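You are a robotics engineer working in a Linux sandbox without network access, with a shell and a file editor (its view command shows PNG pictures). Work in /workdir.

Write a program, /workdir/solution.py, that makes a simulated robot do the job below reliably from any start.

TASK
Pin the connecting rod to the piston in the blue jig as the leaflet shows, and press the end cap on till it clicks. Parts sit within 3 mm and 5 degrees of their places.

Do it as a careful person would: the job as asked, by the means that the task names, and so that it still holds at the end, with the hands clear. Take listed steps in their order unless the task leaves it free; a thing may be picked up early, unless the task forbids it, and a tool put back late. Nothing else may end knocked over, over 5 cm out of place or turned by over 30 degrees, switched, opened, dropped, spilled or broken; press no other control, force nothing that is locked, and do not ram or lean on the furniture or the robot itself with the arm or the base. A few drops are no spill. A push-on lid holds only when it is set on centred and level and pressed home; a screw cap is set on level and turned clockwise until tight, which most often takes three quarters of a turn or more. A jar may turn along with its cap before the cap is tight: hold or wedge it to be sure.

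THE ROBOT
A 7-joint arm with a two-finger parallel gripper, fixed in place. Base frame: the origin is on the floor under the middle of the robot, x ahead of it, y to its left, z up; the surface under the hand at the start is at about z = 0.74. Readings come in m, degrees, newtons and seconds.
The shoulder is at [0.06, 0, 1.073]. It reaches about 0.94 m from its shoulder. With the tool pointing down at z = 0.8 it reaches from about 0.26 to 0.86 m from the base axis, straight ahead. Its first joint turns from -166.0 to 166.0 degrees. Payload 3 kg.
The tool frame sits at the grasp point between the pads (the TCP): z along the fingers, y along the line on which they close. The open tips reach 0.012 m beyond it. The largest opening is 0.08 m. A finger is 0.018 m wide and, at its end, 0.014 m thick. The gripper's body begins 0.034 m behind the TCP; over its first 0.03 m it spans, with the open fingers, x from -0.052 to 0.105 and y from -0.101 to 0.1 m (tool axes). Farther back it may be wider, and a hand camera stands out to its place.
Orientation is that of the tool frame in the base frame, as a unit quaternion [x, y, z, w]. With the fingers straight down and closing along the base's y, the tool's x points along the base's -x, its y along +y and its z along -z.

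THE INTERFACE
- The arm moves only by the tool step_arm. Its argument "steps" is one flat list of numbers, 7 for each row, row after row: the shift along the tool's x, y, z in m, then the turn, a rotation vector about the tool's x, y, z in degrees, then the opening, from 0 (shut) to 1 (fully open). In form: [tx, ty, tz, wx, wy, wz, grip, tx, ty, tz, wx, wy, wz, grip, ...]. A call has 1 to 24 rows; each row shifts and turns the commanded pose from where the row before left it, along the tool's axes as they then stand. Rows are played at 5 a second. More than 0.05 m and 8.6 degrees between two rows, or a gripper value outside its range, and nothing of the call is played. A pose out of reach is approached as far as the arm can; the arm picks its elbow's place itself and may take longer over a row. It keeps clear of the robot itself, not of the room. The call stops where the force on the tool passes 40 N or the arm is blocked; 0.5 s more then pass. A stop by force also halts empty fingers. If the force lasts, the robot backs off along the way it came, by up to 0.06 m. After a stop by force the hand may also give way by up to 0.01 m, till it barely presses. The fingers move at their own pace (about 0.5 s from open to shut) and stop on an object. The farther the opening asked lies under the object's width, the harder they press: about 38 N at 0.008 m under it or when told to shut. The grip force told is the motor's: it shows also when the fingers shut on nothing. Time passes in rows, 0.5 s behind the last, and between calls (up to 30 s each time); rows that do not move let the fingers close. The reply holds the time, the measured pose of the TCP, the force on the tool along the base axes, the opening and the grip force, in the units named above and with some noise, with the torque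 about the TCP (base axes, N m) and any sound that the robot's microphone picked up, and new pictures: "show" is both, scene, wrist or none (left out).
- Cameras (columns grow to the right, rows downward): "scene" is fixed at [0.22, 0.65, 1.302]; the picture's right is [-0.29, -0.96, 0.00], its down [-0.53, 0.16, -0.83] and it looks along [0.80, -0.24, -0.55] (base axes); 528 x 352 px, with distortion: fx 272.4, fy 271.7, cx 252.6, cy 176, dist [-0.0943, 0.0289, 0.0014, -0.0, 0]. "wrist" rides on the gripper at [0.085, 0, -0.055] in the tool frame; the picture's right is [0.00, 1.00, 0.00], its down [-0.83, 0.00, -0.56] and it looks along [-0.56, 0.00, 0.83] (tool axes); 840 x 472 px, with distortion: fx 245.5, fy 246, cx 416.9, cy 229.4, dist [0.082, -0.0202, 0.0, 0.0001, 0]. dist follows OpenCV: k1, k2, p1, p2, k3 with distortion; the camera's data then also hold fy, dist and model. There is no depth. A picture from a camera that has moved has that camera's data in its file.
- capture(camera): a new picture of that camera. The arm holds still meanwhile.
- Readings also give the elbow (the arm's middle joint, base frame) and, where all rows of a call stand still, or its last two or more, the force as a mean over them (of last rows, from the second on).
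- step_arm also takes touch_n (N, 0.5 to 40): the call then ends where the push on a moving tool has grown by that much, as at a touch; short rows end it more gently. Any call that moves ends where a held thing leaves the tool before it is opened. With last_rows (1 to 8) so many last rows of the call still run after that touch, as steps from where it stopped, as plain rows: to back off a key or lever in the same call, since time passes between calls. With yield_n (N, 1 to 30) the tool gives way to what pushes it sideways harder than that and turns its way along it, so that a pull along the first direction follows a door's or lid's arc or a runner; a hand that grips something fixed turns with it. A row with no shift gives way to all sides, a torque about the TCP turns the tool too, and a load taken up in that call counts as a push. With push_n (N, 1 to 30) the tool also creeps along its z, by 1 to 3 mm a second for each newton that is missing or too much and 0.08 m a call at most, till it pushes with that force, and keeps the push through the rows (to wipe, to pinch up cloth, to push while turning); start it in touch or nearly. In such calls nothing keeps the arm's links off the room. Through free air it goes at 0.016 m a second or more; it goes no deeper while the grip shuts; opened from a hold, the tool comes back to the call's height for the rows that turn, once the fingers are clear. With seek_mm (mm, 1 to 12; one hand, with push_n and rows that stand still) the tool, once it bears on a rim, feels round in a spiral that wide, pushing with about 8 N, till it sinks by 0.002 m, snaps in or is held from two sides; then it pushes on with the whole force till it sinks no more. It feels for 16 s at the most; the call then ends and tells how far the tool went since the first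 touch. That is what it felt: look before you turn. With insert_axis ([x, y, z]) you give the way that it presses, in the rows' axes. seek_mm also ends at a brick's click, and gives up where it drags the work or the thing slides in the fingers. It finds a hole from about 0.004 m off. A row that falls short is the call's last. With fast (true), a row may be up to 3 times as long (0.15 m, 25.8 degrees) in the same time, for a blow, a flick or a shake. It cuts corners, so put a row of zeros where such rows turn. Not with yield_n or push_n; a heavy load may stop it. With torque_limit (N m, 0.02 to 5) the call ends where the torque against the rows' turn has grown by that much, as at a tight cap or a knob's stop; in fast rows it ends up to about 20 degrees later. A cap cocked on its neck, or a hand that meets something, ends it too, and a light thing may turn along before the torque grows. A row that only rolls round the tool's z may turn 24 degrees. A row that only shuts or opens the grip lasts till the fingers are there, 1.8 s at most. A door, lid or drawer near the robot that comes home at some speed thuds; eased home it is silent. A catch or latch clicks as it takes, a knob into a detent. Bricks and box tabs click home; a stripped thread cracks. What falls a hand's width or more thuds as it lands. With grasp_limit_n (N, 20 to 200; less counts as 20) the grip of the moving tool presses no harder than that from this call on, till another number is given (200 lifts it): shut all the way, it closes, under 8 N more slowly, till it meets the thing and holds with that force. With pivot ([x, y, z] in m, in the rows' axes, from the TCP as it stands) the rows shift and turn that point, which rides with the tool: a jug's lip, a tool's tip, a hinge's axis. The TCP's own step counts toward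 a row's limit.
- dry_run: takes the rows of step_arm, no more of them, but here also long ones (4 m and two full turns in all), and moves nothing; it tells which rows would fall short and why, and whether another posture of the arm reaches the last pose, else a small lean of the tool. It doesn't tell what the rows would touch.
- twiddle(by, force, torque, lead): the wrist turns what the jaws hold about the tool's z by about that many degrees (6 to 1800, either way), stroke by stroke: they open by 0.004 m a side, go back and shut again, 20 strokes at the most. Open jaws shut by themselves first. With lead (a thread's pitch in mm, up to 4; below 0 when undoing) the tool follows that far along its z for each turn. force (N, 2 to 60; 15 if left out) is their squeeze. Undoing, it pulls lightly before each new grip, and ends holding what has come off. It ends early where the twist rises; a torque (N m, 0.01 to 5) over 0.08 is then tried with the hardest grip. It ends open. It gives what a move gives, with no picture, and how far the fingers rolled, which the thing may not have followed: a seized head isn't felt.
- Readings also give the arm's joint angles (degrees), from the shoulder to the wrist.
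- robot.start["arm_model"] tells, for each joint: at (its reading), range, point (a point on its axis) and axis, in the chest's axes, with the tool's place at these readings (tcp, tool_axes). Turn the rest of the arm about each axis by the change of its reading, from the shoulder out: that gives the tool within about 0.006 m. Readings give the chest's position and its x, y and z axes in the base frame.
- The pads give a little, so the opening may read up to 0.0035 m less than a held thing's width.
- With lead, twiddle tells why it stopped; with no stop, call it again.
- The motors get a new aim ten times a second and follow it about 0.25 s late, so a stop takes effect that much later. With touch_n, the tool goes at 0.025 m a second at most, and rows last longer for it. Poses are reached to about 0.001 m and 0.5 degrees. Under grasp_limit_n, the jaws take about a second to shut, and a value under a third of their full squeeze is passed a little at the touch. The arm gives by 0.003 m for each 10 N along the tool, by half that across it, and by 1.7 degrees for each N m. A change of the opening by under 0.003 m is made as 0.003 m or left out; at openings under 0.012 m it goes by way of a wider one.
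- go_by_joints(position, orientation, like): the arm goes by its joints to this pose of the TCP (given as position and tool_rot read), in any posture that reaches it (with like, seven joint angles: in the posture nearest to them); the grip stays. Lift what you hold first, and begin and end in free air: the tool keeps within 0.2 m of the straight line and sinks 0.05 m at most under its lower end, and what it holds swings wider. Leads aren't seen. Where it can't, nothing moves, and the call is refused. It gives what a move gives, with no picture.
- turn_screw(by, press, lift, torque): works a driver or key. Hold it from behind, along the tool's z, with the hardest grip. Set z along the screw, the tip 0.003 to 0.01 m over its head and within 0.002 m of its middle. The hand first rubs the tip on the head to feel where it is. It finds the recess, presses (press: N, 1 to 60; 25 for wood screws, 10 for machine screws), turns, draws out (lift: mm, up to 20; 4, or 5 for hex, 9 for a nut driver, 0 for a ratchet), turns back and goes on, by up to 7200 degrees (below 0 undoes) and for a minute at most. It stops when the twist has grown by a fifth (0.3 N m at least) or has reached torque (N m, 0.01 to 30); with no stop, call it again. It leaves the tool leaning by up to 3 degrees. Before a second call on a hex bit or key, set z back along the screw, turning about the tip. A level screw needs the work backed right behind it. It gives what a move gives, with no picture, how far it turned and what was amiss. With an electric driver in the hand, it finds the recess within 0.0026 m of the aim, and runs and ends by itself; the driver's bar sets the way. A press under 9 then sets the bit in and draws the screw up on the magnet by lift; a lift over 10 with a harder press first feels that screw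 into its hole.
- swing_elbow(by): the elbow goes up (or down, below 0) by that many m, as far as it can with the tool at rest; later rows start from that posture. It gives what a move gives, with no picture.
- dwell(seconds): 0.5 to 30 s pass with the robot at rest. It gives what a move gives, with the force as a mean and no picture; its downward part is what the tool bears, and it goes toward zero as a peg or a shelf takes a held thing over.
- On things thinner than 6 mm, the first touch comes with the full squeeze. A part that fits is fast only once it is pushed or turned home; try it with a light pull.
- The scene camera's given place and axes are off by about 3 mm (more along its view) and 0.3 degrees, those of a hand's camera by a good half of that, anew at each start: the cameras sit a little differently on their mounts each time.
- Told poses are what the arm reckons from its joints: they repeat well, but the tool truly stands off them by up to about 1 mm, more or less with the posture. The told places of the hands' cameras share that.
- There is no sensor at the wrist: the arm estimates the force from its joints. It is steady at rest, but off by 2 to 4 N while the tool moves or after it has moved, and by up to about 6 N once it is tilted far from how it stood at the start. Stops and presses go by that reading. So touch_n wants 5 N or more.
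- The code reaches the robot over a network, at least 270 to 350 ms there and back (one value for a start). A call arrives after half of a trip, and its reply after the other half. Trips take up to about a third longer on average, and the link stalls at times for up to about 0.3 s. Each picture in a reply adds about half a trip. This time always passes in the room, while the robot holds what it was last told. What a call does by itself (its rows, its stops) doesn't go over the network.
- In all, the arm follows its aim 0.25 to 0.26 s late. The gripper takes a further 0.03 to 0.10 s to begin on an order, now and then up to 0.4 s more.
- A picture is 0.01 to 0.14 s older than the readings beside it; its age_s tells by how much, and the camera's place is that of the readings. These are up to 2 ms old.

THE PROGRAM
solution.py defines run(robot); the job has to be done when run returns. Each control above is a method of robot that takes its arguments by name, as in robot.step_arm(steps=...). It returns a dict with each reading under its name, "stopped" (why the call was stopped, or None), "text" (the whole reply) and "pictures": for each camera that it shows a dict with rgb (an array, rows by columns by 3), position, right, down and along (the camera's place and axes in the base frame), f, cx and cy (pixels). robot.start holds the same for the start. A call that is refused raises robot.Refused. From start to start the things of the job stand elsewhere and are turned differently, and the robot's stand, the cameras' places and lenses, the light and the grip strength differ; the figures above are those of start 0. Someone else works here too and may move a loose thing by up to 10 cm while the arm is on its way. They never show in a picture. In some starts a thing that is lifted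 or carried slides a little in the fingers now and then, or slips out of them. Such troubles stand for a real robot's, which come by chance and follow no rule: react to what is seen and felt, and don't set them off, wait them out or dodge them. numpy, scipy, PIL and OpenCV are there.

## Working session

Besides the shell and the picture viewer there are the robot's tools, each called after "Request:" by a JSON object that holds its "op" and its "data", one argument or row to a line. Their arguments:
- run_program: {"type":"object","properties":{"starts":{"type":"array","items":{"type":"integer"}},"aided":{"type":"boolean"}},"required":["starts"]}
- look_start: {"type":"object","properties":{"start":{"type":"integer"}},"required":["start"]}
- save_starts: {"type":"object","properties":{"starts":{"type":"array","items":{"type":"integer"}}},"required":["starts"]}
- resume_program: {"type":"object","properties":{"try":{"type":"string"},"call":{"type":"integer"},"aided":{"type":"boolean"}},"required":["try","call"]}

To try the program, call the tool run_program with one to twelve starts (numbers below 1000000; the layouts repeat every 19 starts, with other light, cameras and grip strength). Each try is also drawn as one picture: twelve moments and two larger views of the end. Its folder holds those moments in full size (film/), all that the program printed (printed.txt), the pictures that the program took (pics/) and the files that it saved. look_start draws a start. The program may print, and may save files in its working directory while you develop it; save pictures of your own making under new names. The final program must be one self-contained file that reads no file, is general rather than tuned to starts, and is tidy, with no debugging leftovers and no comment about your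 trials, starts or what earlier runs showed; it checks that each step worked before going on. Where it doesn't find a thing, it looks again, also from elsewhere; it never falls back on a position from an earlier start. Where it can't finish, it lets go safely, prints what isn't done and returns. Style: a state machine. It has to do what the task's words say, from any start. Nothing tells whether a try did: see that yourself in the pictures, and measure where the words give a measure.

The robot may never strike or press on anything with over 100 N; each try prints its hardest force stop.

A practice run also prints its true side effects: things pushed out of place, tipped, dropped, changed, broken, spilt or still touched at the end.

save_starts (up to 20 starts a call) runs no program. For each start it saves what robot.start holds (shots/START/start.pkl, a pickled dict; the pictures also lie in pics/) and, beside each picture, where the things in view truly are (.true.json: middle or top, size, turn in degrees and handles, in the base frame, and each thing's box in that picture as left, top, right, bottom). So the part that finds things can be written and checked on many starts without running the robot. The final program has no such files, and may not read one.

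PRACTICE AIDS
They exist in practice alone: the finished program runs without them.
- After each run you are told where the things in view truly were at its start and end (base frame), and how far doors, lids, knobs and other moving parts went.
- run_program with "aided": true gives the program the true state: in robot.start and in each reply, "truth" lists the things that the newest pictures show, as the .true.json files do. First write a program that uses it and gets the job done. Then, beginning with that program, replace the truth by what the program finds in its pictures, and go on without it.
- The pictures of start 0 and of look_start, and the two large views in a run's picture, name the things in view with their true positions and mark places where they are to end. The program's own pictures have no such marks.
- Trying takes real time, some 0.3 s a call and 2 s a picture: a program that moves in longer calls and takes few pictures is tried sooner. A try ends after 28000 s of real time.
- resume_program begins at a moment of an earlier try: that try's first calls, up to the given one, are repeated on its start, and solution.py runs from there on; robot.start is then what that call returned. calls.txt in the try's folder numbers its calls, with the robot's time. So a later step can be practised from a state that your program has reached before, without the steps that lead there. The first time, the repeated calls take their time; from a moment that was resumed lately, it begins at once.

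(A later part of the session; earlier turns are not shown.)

```bash
cd /workdir && cat src/10_geometry.py src/20_models.py src/40_motion.py
```

```text
"""Pins a connecting rod to a piston in the blue jig and presses the end cap on.

The job runs as a state machine (class Job). Things are found by colour in the hand camera's
pictures and measured by fitting their edges; every move is checked against a model of the bench.
Lengths are in metres unless a name says mm. A pose is a 4 x 4 matrix in the base frame.
"""
import collections
import copy
import functools
import itertools

import cv2
import numpy as np
from scipy.spatial import ConvexHull
from scipy.spatial.transform import Rotation

MM = 1e-3
X, Y, Z = np.eye(3)


# ---------------------------------------------------------------- geometry

def pose(position=(0, 0, 0), rotation=None):
    result = np.eye(4)
    result[:3, 3] = position
    if rotation is not None:
        result[:3, :3] = rotation
    return result


def turn(axis, degrees):
    return pose(rotation=cv2.Rodrigues(np.radians(degrees) * np.asarray(axis, float))[0])


def shift_mm(x=0.0, y=0.0, z=0.0):
    return pose(np.array([x, y, z]) * MM)


def twist(vector):
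    """The pose for three shifts and a rotation vector."""
    return pose(vector[:3], cv2.Rodrigues(np.asarray(vector[3:], float))[0])


def inverse(frame):
    return pose(-frame[:3, :3].T @ frame[:3, 3], frame[:3, :3].T)


def apply(frame, points):
    return np.asarray(points) @ frame[:3, :3].T + frame[:3, 3]


def moved(frame, shift):
    return pose(frame[:3, 3] + shift, frame[:3, :3])


def unit(vectors):
    return vectors / np.maximum(np.linalg.norm(vectors, axis=-1, keepdims=True), 1e-12)


def level(vector):
    return unit(vector * (1, 1, 0))


def heading(vector):
    return np.degrees(np.arctan2(vector[1], vector[0]))


def wrap(degrees, middle=0.0):
    return (degrees - middle + 180.0) % 360.0 - 180.0 + middle


def angle_between(a, b):
    return np.degrees(np.arccos(np.clip(unit(a) @ unit(b), -1, 1)))


def rotation_vector(frame):
    return Rotation.from_matrix(frame[:3, :3]).as_rotvec()


def swing(source, target):
    """The shortest turn that takes one direction to another."""
    return turn(unit(np.cross(source, target) + 1e-9 * X), angle_between(source, target))


def gap(a, b):
    return float(np.linalg.norm(a[:3, 3] - b[:3, 3]))


def turn_gap(a, b):
    return float(np.degrees(np.linalg.norm(rotation_vector(inverse(a) @ b))))


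def raised(frame, mm):
    return moved(frame, mm * MM * Z)


class Shape:
    """A rigid thing as convex pieces, with points along the edges that a picture can show.

    Rings are the rims of holes and screws; edges less than skin_mm under the surface count as in sight.
    A hole of radius bore_mm may run along the z axis.
    """

    def __init__(self, pieces_mm, rings_mm=(), spacing_mm=3.0, skin_mm=0.25, bore_mm=0.0):
        self.skin, self.bore = skin_mm * MM, bore_mm * MM
        self.hulls = [ConvexHull(np.asarray(piece, float) * MM) for piece in pieces_mm]
        self.planes = [np.unique(hull.equations.round(7), axis=0) for hull in self.hulls]
        self.corners = [hull.points[hull.vertices] for hull in self.hulls]
        self.vertices = np.vstack(self.corners)
        rows = [row for hull in self.hulls for row in self._hull_edges(hull, spacing_mm * MM)]
        rows += [row for ring in rings_mm for row in self._ring_edges(*ring, spacing_mm)]
        rows = np.array(rows)
        rows = rows[self.distance(rows[:, :3]) > -self.skin]
        self.points, self.tangents, self.normals_a, self.normals_b = np.split(rows[:, :12], 4, axis=1)
        self.sharp, self.lengths = rows[:, 12] > 0, rows[:, 13]
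        self.low, self.high = self.vertices.min(axis=0), self.vertices.max(axis=0)
        self.middle = (self.low + self.high) / 2
        probes = np.vstack([self.vertices, self.points])
        self.probes = probes[np.unique((probes / (2.5 * MM)).round(), axis=0, return_index=True)[1]]

    @staticmethod
    def _hull_edges(hull, spacing):
        for face, neighbours in enumerate(hull.neighbors):
            for opposite, other in enumerate(neighbours):
                a, b = hull.equations[face, :3], hull.equations[other, :3]
                if other < face or a @ b > 0.9999:
                    continue
                start, end = hull.points[np.delete(hull.simplices[face], opposite)]
                length = np.linalg.norm(end - start)
                count = max(1, round(length / spacing))
                for part in (np.arange(count) + 0.5) / count:
                    yield np.r_[start + part * (end - start), unit(end - start), a, b, a @ b < 0.9, length / count]

    @staticmethod
    def _ring_edges(centre, radius, normal, spacing):
        u = np.roll(np.abs(normal), 1)
        v = np.cross(normal, u)
        count = max(24, round(2 * np.pi * radius / spacing))
        for angle in np.arange(count) * 2 * np.pi / count:
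            point = np.add(centre, radius * (np.cos(angle) * u + np.sin(angle) * v))
            tangent = np.cos(angle) * v - np.sin(angle) * u
            yield np.r_[point * MM, tangent, normal, normal, 1, 2 * np.pi * radius * MM / count]

    def distance(self, points):
        """Signed distance of points to the shape; never too large outside it."""
        solid = np.min([(points @ planes[:, :3].T + planes[:, 3]).max(axis=1) for planes in self.planes], axis=0)
        return np.maximum(solid, self.within_bore(points)) if self.bore else solid

    def within_bore(self, points):
        return self.bore - np.linalg.norm(points[:, :2], axis=1)

    def nearest(self, points, far=0.03):
        points = points[np.all((points > self.low - far) & (points < self.high + far), axis=1)]
        return min(far, self.distance(points).min()) if len(points) else far

    def hides(self, points, eye):
        """Which points the shape hides from the eye, all in the shape's frame."""
        hidden = np.zeros(len(points), bool)
        for planes in self.planes:
            here = points @ planes[:, :3].T + planes[:, 3] + self.skin
            there = planes[:, :3] @ eye + planes[:, 3] + self.skin
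            with np.errstate(divide='ignore', invalid='ignore'):
                crossing = here / (here - there)
            enters = np.where(here > 0, np.where(there > 0, np.inf, crossing), 0).max(axis=1)
            leaves = np.where((here <= 0) & (there > 0), crossing, 1).min(axis=1)
            hidden |= enters < leaves
        if self.bore:
            share = (np.clip(eye[2], self.low[2], self.high[2]) - points[:, 2:]) / (eye[2] - points[:, 2:] + 1e-9)
            exits = points + np.clip(share, 0, 1) * (eye - points)
            hidden &= np.minimum(self.within_bore(points), self.within_bore(exits)) < self.skin
        return hidden

    def facing(self, eye):
        """Which edge points show as a crease or an outline from the eye."""
        sight = eye - self.points
        a, b = (sight * self.normals_a).sum(axis=-1) > 0, (sight * self.normals_b).sum(axis=-1) > 0
        return np.where(self.sharp, a | b, a ^ b)


def box(xs, ys, zs):
    return list(itertools.product(xs, ys, zs))


def prism_y(profile_xz, ys):
    return [(x, y, z) for x, z in profile_xz for y in ys]


def prism_x(profile_yz, xs):
    return [(x, y, z) for y, z in profile_yz for x in xs]


def circle(radius, sides=48):
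    angles = np.arange(sides) * 2 * np.pi / sides
    return radius * np.c_[np.cos(angles), np.sin(angles)]


def turned(profile_rz, x=0.0, y=0.0, sides=48):
    """A body of revolution about an upright axis."""
    return [(x + u, y + v, z) for radius, z in profile_rz for u, v in circle(radius, sides)]


def mirrored(*pieces):
    return [np.array(piece) * (1, side, 1) for piece in pieces for side in (1, -1)]


# ---------------------------------------------------------------- the things, in mm

def cradle(x):
    """The cream blocks that take a piston whose bore stands at x."""
    pieces = [box((-21, 12.4), (-13, 13), (12, 19)),
              prism_y([(30.6, 12), (42.1, 12), (42.1, 37.2), (35.1, 37.2), (30.6, 31.2)], (-18, 18))]
    pieces += mirrored(prism_x([(14, 12), (31, 12), (31, 26.5), (25, 26.5), (14, 15.2)], (-21, 29.1)))
    return [np.add(piece, (x, 0, 0)) for piece in pieces]


def screws(x, y, z, radius=5):
    return [((sx * x, sy * y, z), radius, Z) for sx in (1, -1) for sy in (1, -1)]


def piston_shape():
    """Origin where bore and axis cross, x to the crown, z to the side without the circlip."""
    crown = np.array(turned([(27, 14.6), (27, 30), (26.2, 31)]))[:, [2, 0, 1]]
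    angles = np.linspace(-1, 1, 17) * np.arcsin(21.1 / 27)
    skirt = prism_x([(side * 27 * np.cos(a), 27 * np.sin(a)) for a in angles for side in (1, -1)], (-21, 15.1))
    return Shape([crown, skirt], [((0, 0, side * 20.2), 7.2, side * Z) for side in (1, -1)], skin_mm=1.0)


def rod_shape():
    """Origin in the big end, x to the small end."""
    shank = box((16,), (-8.8, 8.8), (-5, 5)) + box((80,), (-5.6, 5.6), (-5, 5))
    eyes = [((x, 0, side * 8), radius, side * Z) for x, radius in ((0, 14.3), (88, 7.2)) for side in (1, -1)]
    ends = [turned([(19.8, -8), (19.8, 8)]), turned([(11.3, -8), (11.3, 8)], 88, sides=32)]
    return Shape(ends + [shank], eyes, bore_mm=14.3)


@functools.lru_cache(None)
def finger_pieces(opening_mm):
    half = opening_mm / 2
    pad = box((-9, 9), (half, half + 14), (-7, 12))
    stem = box((-9, 9), (half + 6, half + 16), (-7,)) + box((-10.5, 10.5), (half + 14, half + 27), (-36, -27))
    return mirrored(pad, stem, box((-12, 12), (half + 6, half + 27), (-36, -24)))


@functools.lru_cache(None)
def gripper_outline(opening_mm):
    """What the hand camera sees of the gripper, in the tool frame."""
    return Shape(finger_pieces(opening_mm) + [box((-52, 24), (-130, 130), (-70, -34))], spacing_mm=10)


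@functools.lru_cache(None)
def gripper_shape(opening_mm):
    """Fingers, body, camera, camera stalk and wrist, in the tool frame."""
    return Shape(finger_pieces(opening_mm) + [
        prism_y([(33, -33), (-33, -33), (-53, -45.5), (-53, -135), (33, -135)], (-104, 104)),
        prism_y([(70, -62), (98.5, -51), (113, -70), (87, -88)], (-26, 26)),
        prism_y([(30, -84), (30, -102), (85, -64), (90, -82)], (-8, 8)),
        turned([(60, -290), (60, -135)], sides=12)], spacing_mm=8)


JIG = Shape([box((-117, 117), (-49.6, 49.6), (0, 12)),
             prism_y([(-102.7, 12), (26.1, 12), (26.1, 26.8), (23.1, 31.8), (-102.7, 31.8)], (-27, 27))]
            + mirrored(prism_x([(20.4, 31.8), (27, 31.8), (27, 36.9), (22.4, 36.9)], (-102.7, -32.4)),
                       turned([(3, 31.8), (3, 37.7)], -22.6, 14.9, 24))
            + cradle(48.5), screws(106.6, 39, 12.8))
NEST = Shape([box((-50, 50), (-50, 50), (0, 12))] + cradle(-10), screws(40, 39.5, 12.8))
SOCKET = Shape([box((-29.5, 29.5), (-29.5, 29.5), (0, 4)), turned([(14, 4), (14, 16)], sides=24)],
               screws(22, 22, 4.8))
LEAFLET = Shape([prism_y([(0, 0), (134, 264), (140, 264), (190, 0)], (-211, 211))], spacing_mm=10)
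PISTON = piston_shape()
ROD = rod_shape()
PIN = Shape([turned([(6, -17.75), (7, -16.75), (7, 16.75), (6, 17.75)], sides=32)],
            [((0, 0, side * 17.75), 3.7, side * Z) for side in (1, -1)], spacing_mm=2)
CAP = Shape([turned([(9.5, 0), (9.5, 4.3), (3, 5.6)], sides=32), turned([(5.8, -4.3), (6.9, -3), (6.9, 0)], sides=32)],
            spacing_mm=2)
SHAPES = {'jig': JIG, 'nest': NEST, 'socket': SOCKET, 'leaflet': LEAFLET,
          'piston': PISTON, 'rod': ROD, 'pin': PIN, 'cap': CAP}


# ---------------------------------------------------------------- moving

FULL_OPENING = 0.08
DOWN = np.diag([-1.0, 1.0, -1.0, 1.0])
UPPER_ARM, FOREARM, FOREARM_KINK, WRIST_OFFSET, HAND_LENGTH = 0.327, 0.393, 0.212, 0.088, 0.207


class Trouble(Exception):
    """A step did not go as planned."""


def tool_pose(position, yaw, lean=0.0):
    """Fingers down, the camera looking toward yaw; a lean swings the fingers that way."""
    return pose(position) @ turn(Z, yaw) @ turn(Y, -lean) @ DOWN


def camera_pose(eye, yaw, lean=0.0):
    return tool_pose(eye, yaw, lean) @ pose(-CAMERA_IN_TOOL[:3, 3])


def tool_yaw(tool):
    return heading(-(swing(tool[:3, 2], -Z) @ tool)[:3, 0])


def tool_lean(tool):
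    return angle_between(tool[:3, 2], -Z)


class Arm:
    """The robot, driven by poses. It keeps track of the commanded pose, from which rows count.

    Position readings are shifted so that they agree with the place given for the hand camera.
    """

    def __init__(self, robot):
        self.robot, self.reading = robot, robot.start
        self.offset = View(robot.start['pictures']['wrist']).tool[:3, 3] - robot.start['position']
        self.aim, self.opening = self.tool, min(self.width, FULL_OPENING)
        self.shoulder = np.add(robot.start['chest position'], robot.start['arm_model']['point'][1])
        self.mount = np.eye(4)
        self.sounds = []

    @property
    def tool(self):
        return pose(self.reading['position'] + self.offset, Rotation.from_quat(self.reading['tool_rot']).as_matrix())

    @property
    def width(self):
        return self.reading['grip_width']

    def bearing(self, point):
        return heading(point - self.shoulder)

    def wrist_turn(self, tool):
        """Degrees by which the last joint stands off the middle of its range, roughly."""
        return wrap(tool_yaw(tool) - self.bearing(tool[:3, 3]) - 45)

    def posture(self, tool):
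        """With the elbow up: the share of the full reach, how far the hand bends inward, and the last joint's turn."""
        down, outward = tool[:3, 2], level(tool[:3, 3] - self.shoulder)
        offset = unit(outward - down * (outward @ down))
        for _ in range(2):
            wrist = tool[:3, 3] - HAND_LENGTH * down - WRIST_OFFSET * offset - self.shoulder
            span, outward = np.linalg.norm(wrist), level(wrist)
            corner = np.arccos(min(1.0, (FOREARM ** 2 + span ** 2 - UPPER_ARM ** 2) / (2 * FOREARM * span)))
            slope = np.arcsin(wrist[2] / span) - corner - FOREARM_KINK
            bend = slope - np.arctan2(down[2], down @ outward)
            slope += max(0.0, 0.3 - bend)
            forearm = np.cos(slope) * outward + np.sin(slope) * Z
            offset = unit(forearm - down * (forearm @ down))
        last = np.degrees(np.arctan2(-offset @ tool[:3, 1], -offset @ tool[:3, 0])) - 45
        return span / (UPPER_ARM + FOREARM), np.degrees(bend), wrap(last, self.wrist_turn(tool))

    def can_reach(self, tool, slack=0.0):
        stretch, bend, last = self.posture(tool)
        return (0.36 - 0.04 * slack < stretch < 0.972 + 0.015 * slack and bend > -18 - 10 * slack
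                and max(abs(last), abs(self.wrist_turn(tool))) < 162 + 15 * slack)

    def strain(self, tool):
        """A cost for poses near the ends of the arm's range."""
        stretch, bend, last = self.posture(tool)
        return 600 * max(0.0, stretch - 0.93) + max(0.0, 5 - bend) + max(0.0, abs(last) - 140)

    def rehearse(self, stations):
        """Asks the robot whether it could pass through the stations."""
        poses = [self.aim]
        for station in stations:
            poses += self.between(poses[-1], station, 0.5, 75)
        try:
            return 'would fall short' not in self.robot.dry_run(steps=self.rows(poses[1:]))
        except self.robot.Refused:
            return True

    def between(self, start, end, step=0.04, step_degrees=7.5):
        """Poses along a straight line, turning the way that the last joint has room for."""
        leans = [rotation_vector(swing(-Z, tool[:3, 2])) for tool in (start, end)]
        yaws = [self.wrist_turn(tool) + self.bearing(tool[:3, 3]) + 45 for tool in (start, end)]
        if gap(start, end) < 0.1 and abs(wrap(yaws[1] - yaws[0])) < 12:
            yaws[1] = wrap(yaws[1], yaws[0])
        degrees = abs(yaws[1] - yaws[0]) + np.degrees(np.linalg.norm(leans[1] - leans[0]))
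        count = int(np.ceil(max(gap(start, end) / step, degrees / step_degrees, 0.5)))
        return [twist(np.r_[start[:3, 3] + t * (end - start)[:3, 3], leans[0] + t * (leans[1] - leans[0])])
                @ turn(Z, yaws[0] + t * (yaws[1] - yaws[0])) @ DOWN for t in np.arange(1, count + 1) / count]

    def path(self, stations, step=0.04):
        """Poses through the stations, with a pause at each so that no corner is cut."""
        poses = [self.aim]
        for station in stations:
            poses += self.between(poses[-1], station, step) + [station]
        return poses[1:]

    def rows(self, poses):
        changes = [inverse(a) @ b for a, b in zip([self.aim] + poses, poses)]
        return [float(number) for change in changes
                for number in (*change[:3, 3], *np.degrees(rotation_vector(change)), self.opening / FULL_OPENING)]

    def play(self, poses, **options):
        """Runs through the poses; tells whether the robot got to the end without a stop."""
        for first in range(0, len(poses), 24):
            chunk, start = poses[first:first + 24], self.aim
            self.reading = self.robot.step_arm(steps=self.rows(chunk), **options)
            self.sounds.append(str(self.reading.get('heard')))
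            self.aim = chunk[-1]
            if self.reading['stopped']:
                line = unit((chunk[-1] - start)[:3, 3])
                self.aim = moved(self.aim, line * (line @ (self.tool - self.aim)[:3, 3]))
                if 'touch_n' not in options or gap(self.aim, self.tool) > 3 * MM:
                    self.aim = self.tool
                return False
            if gap(self.aim, self.tool) > 0.02 or turn_gap(self.aim, self.tool) > 5:
                self.aim = self.tool
                return False
        return True

    def follow(self, stations, step=0.04):
        if not self.play(self.path(stations, step)):
            raise Trouble(f"a move was cut short ({self.reading['stopped'] or 'out of reach'})")
        drift = (self.tool - self.aim)[:3, 3]
        self.aim = moved(self.aim, drift - np.clip(drift, -0.6 * MM, 0.6 * MM))

    def feel(self, shift, touch_n=7.0, step=3 * MM):
        """Moves along a line till it touches something; tells whether it did."""
        return not self.play(self.between(self.aim, moved(self.aim, shift), step), touch_n=touch_n)

    def descend(self, goal):
        """Comes down to a pose in two stretches, the second making up for the first; tells whether it got there."""
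        return not any(self.feel((raised(goal, height_mm) - self.tool)[:3, 3], 8, 4 * MM) for height_mm in (8, 0))

    def seek_hole(self, push_n, radius_mm):
        """Feels round for a hole under the held thing and pushes it in."""
        self.reading = self.robot.step_arm(steps=self.rows([self.aim] * 3), push_n=push_n, seek_mm=radius_mm,
                                           insert_axis=[float(part) for part in -self.aim[2, :3]])
        self.aim = self.tool

    def grip(self, opening):
        self.opening = float(np.clip(opening, 0, FULL_OPENING))
        self.play([self.aim] * 3)

    def look(self):
        view = View(self.robot.capture(camera='wrist')['pictures']['wrist'], self.width)
        view.camera = view.told @ self.mount
        self.offset = (self.offset + view.tool[:3, 3] - self.reading['position']) / 2
        return view


class Bench:
    """Where everything is known to stand, and what a move would touch."""

    def __init__(self, height):
        self.height = height
        self.places = {}
        self.facing = None

    def others(self, *skip):
        return [(SHAPES[name], place) for name, place in self.places.items() if name not in skip]

    def below(self, point):
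        return np.r_[point[:2], self.height]

    def apart(self, points, *skip):
        """The distance from each point to the nearest thing."""
        return np.min([shape.distance(apply(inverse(place), points)) for shape, place in self.others(*skip)], axis=0)

    def support(self, point, radius, skip):
        """The point under a ball that is lowered onto the things over a point, or onto the bench."""
        column = self.below(point) + np.arange(0, 0.08, MM)[:, None] * Z
        return column[np.flatnonzero(self.apart(column + radius * Z, skip, 'leaflet') < radius).max(initial=0)]

    def headroom(self, shape, frame):
        return apply(frame, shape.vertices)[:, 2].min() - self.height

    def room(self, shape, frame, skip=(), berth=7 * MM):
        """The least gap between a shape and the bench or the things on it; the leaflet gets a wider berth."""
        least = min(0.03, self.headroom(shape, frame))
        for name, place in self.places.items():
            if name not in skip and least > -5 * MM:
                relative, other = inverse(place) @ frame, SHAPES[name]
                apart = min(other.nearest(apply(relative, shape.probes)),
                            shape.nearest(apply(inverse(relative), other.probes)))
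                least = min(least, apart - (berth if name == 'leaflet' and apart < 0.03 else 0))
        return least

    def hand_room(self, tool, opening, skip=(), slack=0.0):
        return self.room(gripper_shape(round(opening / MM)), tool, skip, (7 - 4 * slack) * MM)


class Hand:
    """Moves of the gripper, and of what it holds, that keep clear of the things on the bench."""

    def __init__(self, arm, bench):
        self.arm, self.bench = arm, bench
        self.load, self.hold = None, None

    def room(self, tool):
        least = self.bench.hand_room(tool, self.arm.width)
        return min(least, self.bench.room(SHAPES[self.load], tool @ self.hold)) if self.load else least

    def routes(self, goal):
        """Ways to a goal, low ones first: straight, or drawn back toward the robot, where there is room to turn."""
        def station(tool, back=0.0):
            return moved(tool, max(0.0, self.bench.height + height - tool[2, 3]) * Z - back * self.bench.facing[:3, 0])

        start = self.arm.aim
        yield [goal]
        for height in (0.05, 0.075, 0.1, 0.13, 0.17):
            ways = [[]] + [[station(start, back)] for back in (0.05, 0.1)] + [[station(goal, 0.07)]]
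            for back in (0.05, 0.15):
                hub = apply(self.bench.facing, (-back, 0, height))
                near, far = (station(tool, max(0.0, (tool[:3, 3] - hub) @ self.bench.facing[:3, 0]))
                             for tool in (start, goal))
                ways += [[near, far], [near, pose(hub, start[:3, :3]), pose(hub, goal[:3, :3]), far]]
            for way in ways:
                yield [station(start), *way, station(goal), goal]

    def route(self, goal):
        """The first route that keeps its distance, except close to its two ends."""
        ends = [(end, self.room(end) - 0.7 * MM) for end in (self.arm.aim, goal)]

        def clear(tool, margin):
            needed = min([margin] + [room + 0.15 * max(0.0, gap(tool, end) - 0.04) for end, room in ends])
            return (self.arm.can_reach(tool, 1) or gap(tool, self.arm.aim) < 0.05) and self.room(tool) >= needed

        for margin in (12 * MM, 4 * MM):
            for way in self.routes(goal):
                stations = [tool for tool, before in zip(way, [self.arm.aim] + way) if not np.allclose(tool, before)]
                if all(clear(tool, margin) for tool in self.arm.path(stations, 0.015)):
                    return stations or [goal]
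        return None

    def travel(self, goal):
        stations = self.route(goal)
        if stations is None:
            raise Trouble('there is no free way')
        self.arm.follow(stations, 0.025 if self.load else 0.04)

    def untwist(self):
        """Brings the elbow back over the shoulder, the posture for which the camera is calibrated."""
        elbow, tool = self.arm.reading['elbow'] - self.arm.shoulder, self.arm.tool[:3, 3] - self.arm.shoulder
        if abs(np.cross(level(tool), elbow)[2]) > 0.12 or abs(self.arm.reading['joint angles'][2]) > 70:
            spot = apply(self.bench.facing, (-0.1, 0, 0.28))
            bearing = self.arm.bearing(spot)
            hub = tool_pose(spot, bearing)
            self.travel(hub)
            self.arm.reading = self.arm.robot.go_by_joints(
                position=spot.tolist(), orientation=Rotation.from_matrix(hub[:3, :3]).as_quat().tolist(),
                like=[float(bearing), 0, 0, 135, 0, 45, 0])
            self.arm.aim = self.arm.tool

    def look_from(self, tools, margin=8 * MM):
        """A picture from the first of these poses that the hand can take; None if it can take none."""
        for tool in tools:
            if self.arm.can_reach(tool) and self.room(tool) > margin and self.route(tool):
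                self.travel(tool)
                return self.arm.look()
        return None

    def look_round(self, point):
        """Two close pictures of a point, from either side."""
        self.untwist()
        views = []
        for side in (-0.035, 0.035):
            views.append(self.look_from(
                camera_pose(point + apply(turn(Z, yaw), (-back, side, height)), yaw, lean)
                for back, height, lean in ((0.045, 0.115, 0), (0.08, 0.125, 0), (0.11, 0.125, 10), (0.15, 0.13, 20))
                for yaw in self.arm.bearing(point) + np.array([0, 30, -30, 60, -60])))
        return [view for view in views if view]

    def look_along(self, point, sight):
        """A picture of a point from a place that is given from the point."""
        return self.look_from(
            (camera_pose(point + sight, heading(-sight) + yaw, angle_between(sight, Z) - CAMERA_LEAN + lean)
             for yaw in (0, 30, -30) for lean in (0, 14, -14)), 5 * MM)

    def look_into(self, mouth):
        """Close pictures into a hole whose axis is the z of a frame, one after another."""
        point = mouth[:3, 3]
        for distance, slant in itertools.product((0.062, 0.08), (25, 38, 50)):
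            sights = [distance * (mouth @ turn(Z, around) @ turn(Y, slant))[:3, 2] for around in range(0, 360, 45)]
            for sight in sorted(sights, key=lambda sight: abs(wrap(heading(-sight) - self.arm.bearing(point) - 20))):
                view = self.look_along(point, sight) if angle_between(sight, Z) < 62 else None
                if view:
                    yield view
```

```bash
cd /workdir && cat dev/standing.py dev/fake.py dev/extra_r.py dev/debug.py dev/lib.py; cat dev/tr.sh; ls runs | tail -20; cat runs/043_start392603/printed.txt; cat runs/043_start281502/printed.txt
```

```text
exec(open('dev/lib.py').read()); exec(open('dev/fake.py').read())
L=load('031_start63'); ns=[n for n in L if L[n]['state']=='survey:piston']; e=L[min(n for n in L if L[n]['state']=='locate:piston')]
views=[L[n].v for n in ns[:10]]
for v in views: v.camera=v.told@e['mount']
pl=planner(e)
for xy in ((0.411,0.256),(0.43,0.10),(0.72,0.25)):
  for pitch in (90,-90):
    for yaw in range(0,360,45):
        pl.bench.places['piston']=P=moved(turn(Z,yaw)@resting(PISTON,turn(Y,pitch)),np.r_[xy,pl.bench.height]); t0=time.time()
        m=pl.plan('piston',views)
        print(xy,'crown','down' if P[2,0]<0 else 'up',yaw,end=' ')
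        if m: tell(pl,'piston',m,t0)
        else: print(None)
class FakeArm(Arm):
    def __init__(s): s.shoulder=np.array([0.06,0,1.073])
    def rehearse(s,st): return True
def planner(e):
    b=Bench(e['places']['jig'][2,3]); b.places.update(e['places']); jig=b.places['jig']
    o=heading(jig[:3,3]); b.facing=pose(jig[:3,3])@turn(Z,o+wrap(2*(heading(jig[:3,1])-o))/2)
    return Planner(FakeArm(),b)
def tell(pl,name,m,t0):
    place=pl.bench.places[name]; t=m.goal@inverse(place)@m.grip.tool; hold=inverse(m.grip.tool)@place
    sl=lambda t: round(tool_lean(t)*np.sign(t[2,0]))
    print(name,'tilt',round(angle_between(place[:3,2],Z)),'->','JIG' if m.into_jig else 'aside',round(angle_between(m.goal[:3,2],Z)),'leans',sl(m.grip.tool),sl(t),'yaws',round(tool_yaw(m.grip.tool)),round(tool_yaw(t)),'hold',(apply(hold,(0,0,0.0021 if name=='cap' else 0))/MM).round(1),'open',round(m.opening/MM),'t',round(time.time()-t0,1))
RESUME = 2
_cc = Job.calibrate_camera
def calibrate_camera(self):
    _cc(self); self.done = RESUME; self.handled = set(PARTS[:RESUME + 1])
    for n in PARTS[:RESUME]: self.places[n] = self.planner.seat(n)
    self.find_parts(); return self.check_last
Job.calibrate_camera = calibrate_camera


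# ======== development hooks (never part of the final file)
import pickle, time, traceback, re
np.set_printoptions(suppress=True, precision=2, linewidth=200)
NM = dict(piston='piston', rod='connecting rod', pin='piston pin', cap='end cap')
LOG, TRUTH, STATE, LINES = [], {}, [''], []
_print = print
def print(*a): LINES.append(' '.join(map(str, a)))
def six(f): return np.r_[f[:3, 3] / MM, np.degrees(rotation_vector(f))].round(2)
class Spy:
    def __init__(self, robot):
        self.r, self.start, self.Refused, self.n = robot, robot.start, robot.Refused, 0
        if 'RESUME' in globals():
            base = pickle.load(open('/workdir/dev/start.pkl', 'rb')) if False else {}
            r = robot.step_arm(steps=[0, 0, 0, 0, 0, 0, 1.0], show='both')
            self.start = {**robot.start, **r}
            self.start.setdefault('arm_model', dict(point=[None, [0.06, 0, 0]]))
    def __getattr__(self, name):
        def call(**k):
            self.n += 1; out = getattr(self.r, name)(**k)
            for t in out.get('truth') or []: TRUTH[t['name']] = t
            if name != 'capture' and name != 'dry_run':
                extra = {a: b for a, b in out.items() if a not in ('stopped','text','time_s','position','tool_rot','ft_force','torque','grip_width','grasp_force','joint angles','elbow','chest position','chest axes','pictures','truth','mean force') and not a.startswith(('joints allow','stopped in','stops so'))}
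                if out['stopped'] or extra or (len(k) > 1 and k.get('touch_n') not in (8, 12)):
                    print(f"    #{self.n} t={out['time_s']}", {a: b for a, b in k.items() if a != 'steps'}, 'STOP' if out['stopped'] else '', re.sub('the force on the tool changed.*', 'touch', out['stopped'] or ''), out['position'], out['ft_force'], out['grip_width'], extra or '')
            if name == 'dry_run' and 'every row' not in out['text']: print('    dry', out['text'][:160])
            self.last = out
            return out
        return call
def _look(self):
    reply = self.robot.capture(camera='wrist'); picture = reply['pictures']['wrist']
    view = View(picture, self.width); view.camera = view.told @ self.mount
    self.offset = (self.offset + view.tool[:3, 3] - self.reading['position']) / 2
    LOG.append(dict(n=self.robot.n, state=STATE[0], pic={k: v for k, v in picture.items() if k != 'rgb'}, tool=self.tool, aim=self.aim, width=self.width, mount=self.mount, places=dict(JOB[0].places), load=JOB[0].hand.load, hold=JOB[0].hand.hold, truth=dict(TRUTH), joints=self.reading['joint angles']))
    return view
Arm.look = _look
JOB = [None]
_step = Job.step
def step(self, state):
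    part = (PARTS + ('',))[self.done]
    STATE[0] = state.__name__ + ':' + part
    t = time.process_time(); print(f"[{STATE[0]}] #{self.robot.n} t={self.arm.reading['time_s']}", *([self.arm.reading['joint angles']] if abs(self.arm.reading['joint angles'][2])>60 else []))
    out = _step(self, state)
    if time.process_time() - t > 6: print('    cpu', round(time.process_time() - t, 1))
    if state.__name__ == 'calibrate_camera' and 'jig' in self.places: print('    mount', six(self.arm.mount), 'jig', six(self.places['jig']), 'leaflet' in self.places)
    if state.__name__ in ('find_parts', 'locate', 'find_circlip'):
        for n in PARTS[self.done:] if state.__name__ == 'find_parts' else [part]:
            if n in self.places: print('    ', n, self.middle(n) / MM, 'tilt', round(angle_between(self.places[n][:3, 2], Z), 1), 'yaw', round(heading(self.places[n][:3, 0])), *(['err', (self.middle(n) - TRUTH[NM[n]]['centre']) / MM, TRUTH[NM[n]]['tilt']] if NM[n] in TRUTH else []))
    if state.__name__ == 'choose_grip' and out == self.pick:
        m = self.move; t = m.goal @ inverse(self.places[self.part]) @ m.grip.tool
        print('    move', 'JIG' if m.into_jig else 'aside', 'open', round(m.opening / MM), 'w', round(m.grip.width / MM), 'pick yaw/lean', round(tool_yaw(m.grip.tool)), round(tool_lean(m.grip.tool)), 'goal', t[:3, 3] / MM, round(tool_yaw(t)), round(tool_lean(t)))
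    if state.__name__ in ('check_piston', 'check_rod', 'check_pin', 'check_cap'):
        n = state.__name__[6:]
        if n in self.places: print('    off seat', six(inverse(self.planner.seat(n)) @ self.places[n]), '->', out.__name__)
    return out
Job.step = step
_mh = measure_held
def measure_held(view, name, holds):
    out = _mh(view, name, holds); hold = holds[-1]
    ch = np.r_[(out[0] - hold)[:3, 3] / MM, np.degrees(rotation_vector(out[0] @ inverse(hold)))]
    print('    held', f'#{JOB[0].robot.n}', 'q', round(out[1], 2), 'at', out[0][:3, 3] / MM, 'SLID' if np.abs(ch[:3]).max() > 1.5 or np.abs(ch[3:]).max() > 3 else 'change', ch, 'w', round(view.opening / MM, 1), *(['| vs seat', six(inverse(JOB[0].planner.seat(name)) @ view.tool @ out[0])] if gap(JOB[0].planner.seat(name), view.tool @ out[0]) < 0.06 else []))
    return out
def _tell(name, fmt=lambda o: np.round(o, 2), when=lambda: True):
    f = globals()[name]
    def g(*a, **k):
        out = f(*a, **k)
        if when(): print('   ', name, fmt(out))
        return out
    globals()[name] = g
_tell('circlip_sign'); _tell('pin_end')
_tell('recognise_again', lambda o: [np.round(i[1:], 2) for i in o])
_tell('sight', lambda o: np.round(o[1:], 2), lambda: STATE[0].startswith('pick'))
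_tell('colour_shares', when=lambda: STATE[0].startswith('check_cap'))
_tell('leads', lambda o: [(p.place[:3, 3] / MM).round() for p in o], lambda: JOB[0].robot.n > 40)
_tr = Hand.travel
def travel(self, goal):
    if self.load: print('    route', [(apply(inverse(self.bench.facing), s[:3, 3]) / MM).round().tolist() + [round(tool_yaw(s))] for s in [self.arm.aim] + (self.route(goal) or [])])
    _tr(self, goal)
Hand.travel = travel
_de = Arm.descend
def descend(self, goal):
    out = _de(self, goal); print('    descent error', (self.tool - goal)[:3, 3] / MM, 'aim', (self.tool - self.aim)[:3, 3] / MM); return out
Arm.descend = descend
_feed = Job.feed
def feed(self, *a):
    out = _feed(self, *a); print('    short', round(out, 2)); return out
Job.feed = feed
_vw = Job.view_work
def view_work(self):
    out = _vw(self); print('    piston q', out[1]); return out
Job.view_work = view_work
exec(EXTRA)
def run(robot):
    JOB[0] = Job(Spy(robot))
    try:
        JOB[0].run()
    except Exception:
        print(traceback.format_exc())
    pickle.dump(LOG, open('log.pkl', 'wb'))
    open('trace.txt', 'w').write('\n'.join(LINES) + '\n')
    _print(' '.join(l[1:l.index(':')].replace('check_', 'c_') for l in LINES if l.startswith('[') and re.match(r'\[(lay|set|ins|pus|pre|rec|sur|sli|nud)', l)))
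    import resource; _print('peak MB', resource.getrusage(resource.RUSAGE_SELF).ru_maxrss // 1024, 'cpu', round(time.process_time()))
    _print('\n'.join(re.sub(r'a move was cut short .stopped in row \d+: the held thing left the tool.*', 'SLIP', l)[:130] for l in LINES if not l.startswith((' ', '[')))[-1200:])
import sys,glob,pickle,time; sys.path.insert(0,'dev')
from util import sheet
for _f in sorted(glob.glob('src/[1-4]*.py')): exec(compile(open(_f).read(),_f,'exec'))
np.set_printoptions(suppress=True,precision=4,linewidth=200)
def data(run):
    log,T,jig,mount,leaf=pickle.load(open(f'runs/{run}/data.pkl','rb')); V={}
    for tag,pic,tool,w in log:
        v=View(pic,w); v.camera=v.told@mount; V.setdefault(tag,[]).append(v)
    return V,T,jig,leaf
def bgr(v,g=1.2): return np.clip(np.float32(v.rgb[:,:,::-1])*g,0,255).astype(np.uint8)
def draw(v,shape,frame,size=300,pad=12,others=()):
    m=Match(v,shape,frame,2,others); uv=v.project(apply(frame,m.points))
    if len(uv)==0: return np.zeros((9,9,3),np.uint8)
    lo=np.maximum(uv.min(0)-pad,0).astype(int); hi=np.minimum(uv.max(0)+pad,v.size).astype(int); k=size/max(hi-lo)
    im=cv2.resize(bgr(v,1.3)[lo[1]:hi[1],lo[0]:hi[0]],None,fx=k,fy=k,interpolation=cv2.INTER_CUBIC)
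    for p,o,s in zip(uv,m.offsets,m.strengths):
        cv2.circle(im,tuple(((p-lo+.5)*k-.5).round().astype(int)),1,(0,255,0) if abs(o)<0.7 and s>0.5 else (0,0,255),-1)
    return im
def label(im,t): im=np.ascontiguousarray(im); cv2.putText(im,str(t),(3,14),0,0.45,(0,255,255),1); return im
def load(run):
    L=pickle.load(open(f'runs/{run}/log.pkl','rb')); F=sorted(glob.glob(f'runs/{run}/pics/*_wrist.png'),key=lambda f:int(f.split('/')[-1].split('_')[0]))
    F=F[len(F)-len(L):]
    class E(dict):
        def v(s):
            v=View(dict(s['pic'],rgb=cv2.imread(s['file'])[:,:,::-1]),s['width']); v.camera=v.told@s['mount']; return v
    return {e['n']:E(e,file=f) for e,f in zip(L,F)}
def show(run,ns,cols=2,scale=0.85,crop=None):
    L=load(run); ims=[]
    for n in ns:
        im=bgr(L[n].v)
        if crop: im=im[crop[1]:crop[3],crop[0]:crop[2]]
        ims.append(label(cv2.resize(im,None,fx=scale,fy=scale,interpolation=cv2.INTER_CUBIC),f"{n} {L[n]['state']}"))
    sheet(ims,cols,'pics/a.png')
def six(f): return np.r_[f[:3, 3] / MM, np.degrees(rotation_vector(f))].round(2)
#!/bin/bash
# tr.sh run from_pattern [lines]
awk -v p="$2" '$0~p{f=1} f' runs/$1/trace.txt | grep -v "^\[check_last\|piston q\|descent err\|^    sight\|^\[recover" | sed 's/array(\[\([^]]*\)\])/(\1)/g; s/; the commanded pose is now the measured one//; s/  */ /g' | cut -c1-190 | head -${3:-70}
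040_start110
040_start111
041_start112
041_start113
041_start114
041_start115
041_start116
041_start117
042_start118
042_start20457
042_start31888
042_start47003
042_start58219
042_start69344
043_start170001
043_start281502
043_start392603
043_start403704
043_start514805
043_start625906
lay_piston: a move was cut short (stopped in row 13: the held thing left the tool; the commanded pose is now the measured one)
lift: a move was cut short (stopped in row 5: the held thing left the tool; the commanded pose is now the measured one)
set_aside: a move was cut short (stopped in row 10: the held thing left the tool; the commanded pose is now the measured one)
Not done: the piston laid in the jig, the rod slid into the piston, the pin dropped through both, the end cap pressed home.
lay_piston: the piston met something or slipped out
recover: a move was cut short (stopped in row 1: the held thing left the tool; the commanded pose is now the measured one)
insert_pin: the pin does not go in
set_aside: a move was cut short (stopped in row 12: the held thing left the tool; the commanded pose is now the measured one)
insert_pin: a move was cut short (stopped in row 10: the held thing left the tool; the commanded pose is now the measured one)
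insert_pin: the pin does not go in
set_aside: a move was cut short (stopped in row 13: the held thing left the tool; the commanded pose is now the measured one)
insert_pin: the pin does not go in
insert_pin: the pin does not go in
insert_pin: the pin does not go in
insert_pin: the pin does not go in
Done: the rod is pinned to the piston and the end cap is home.
```

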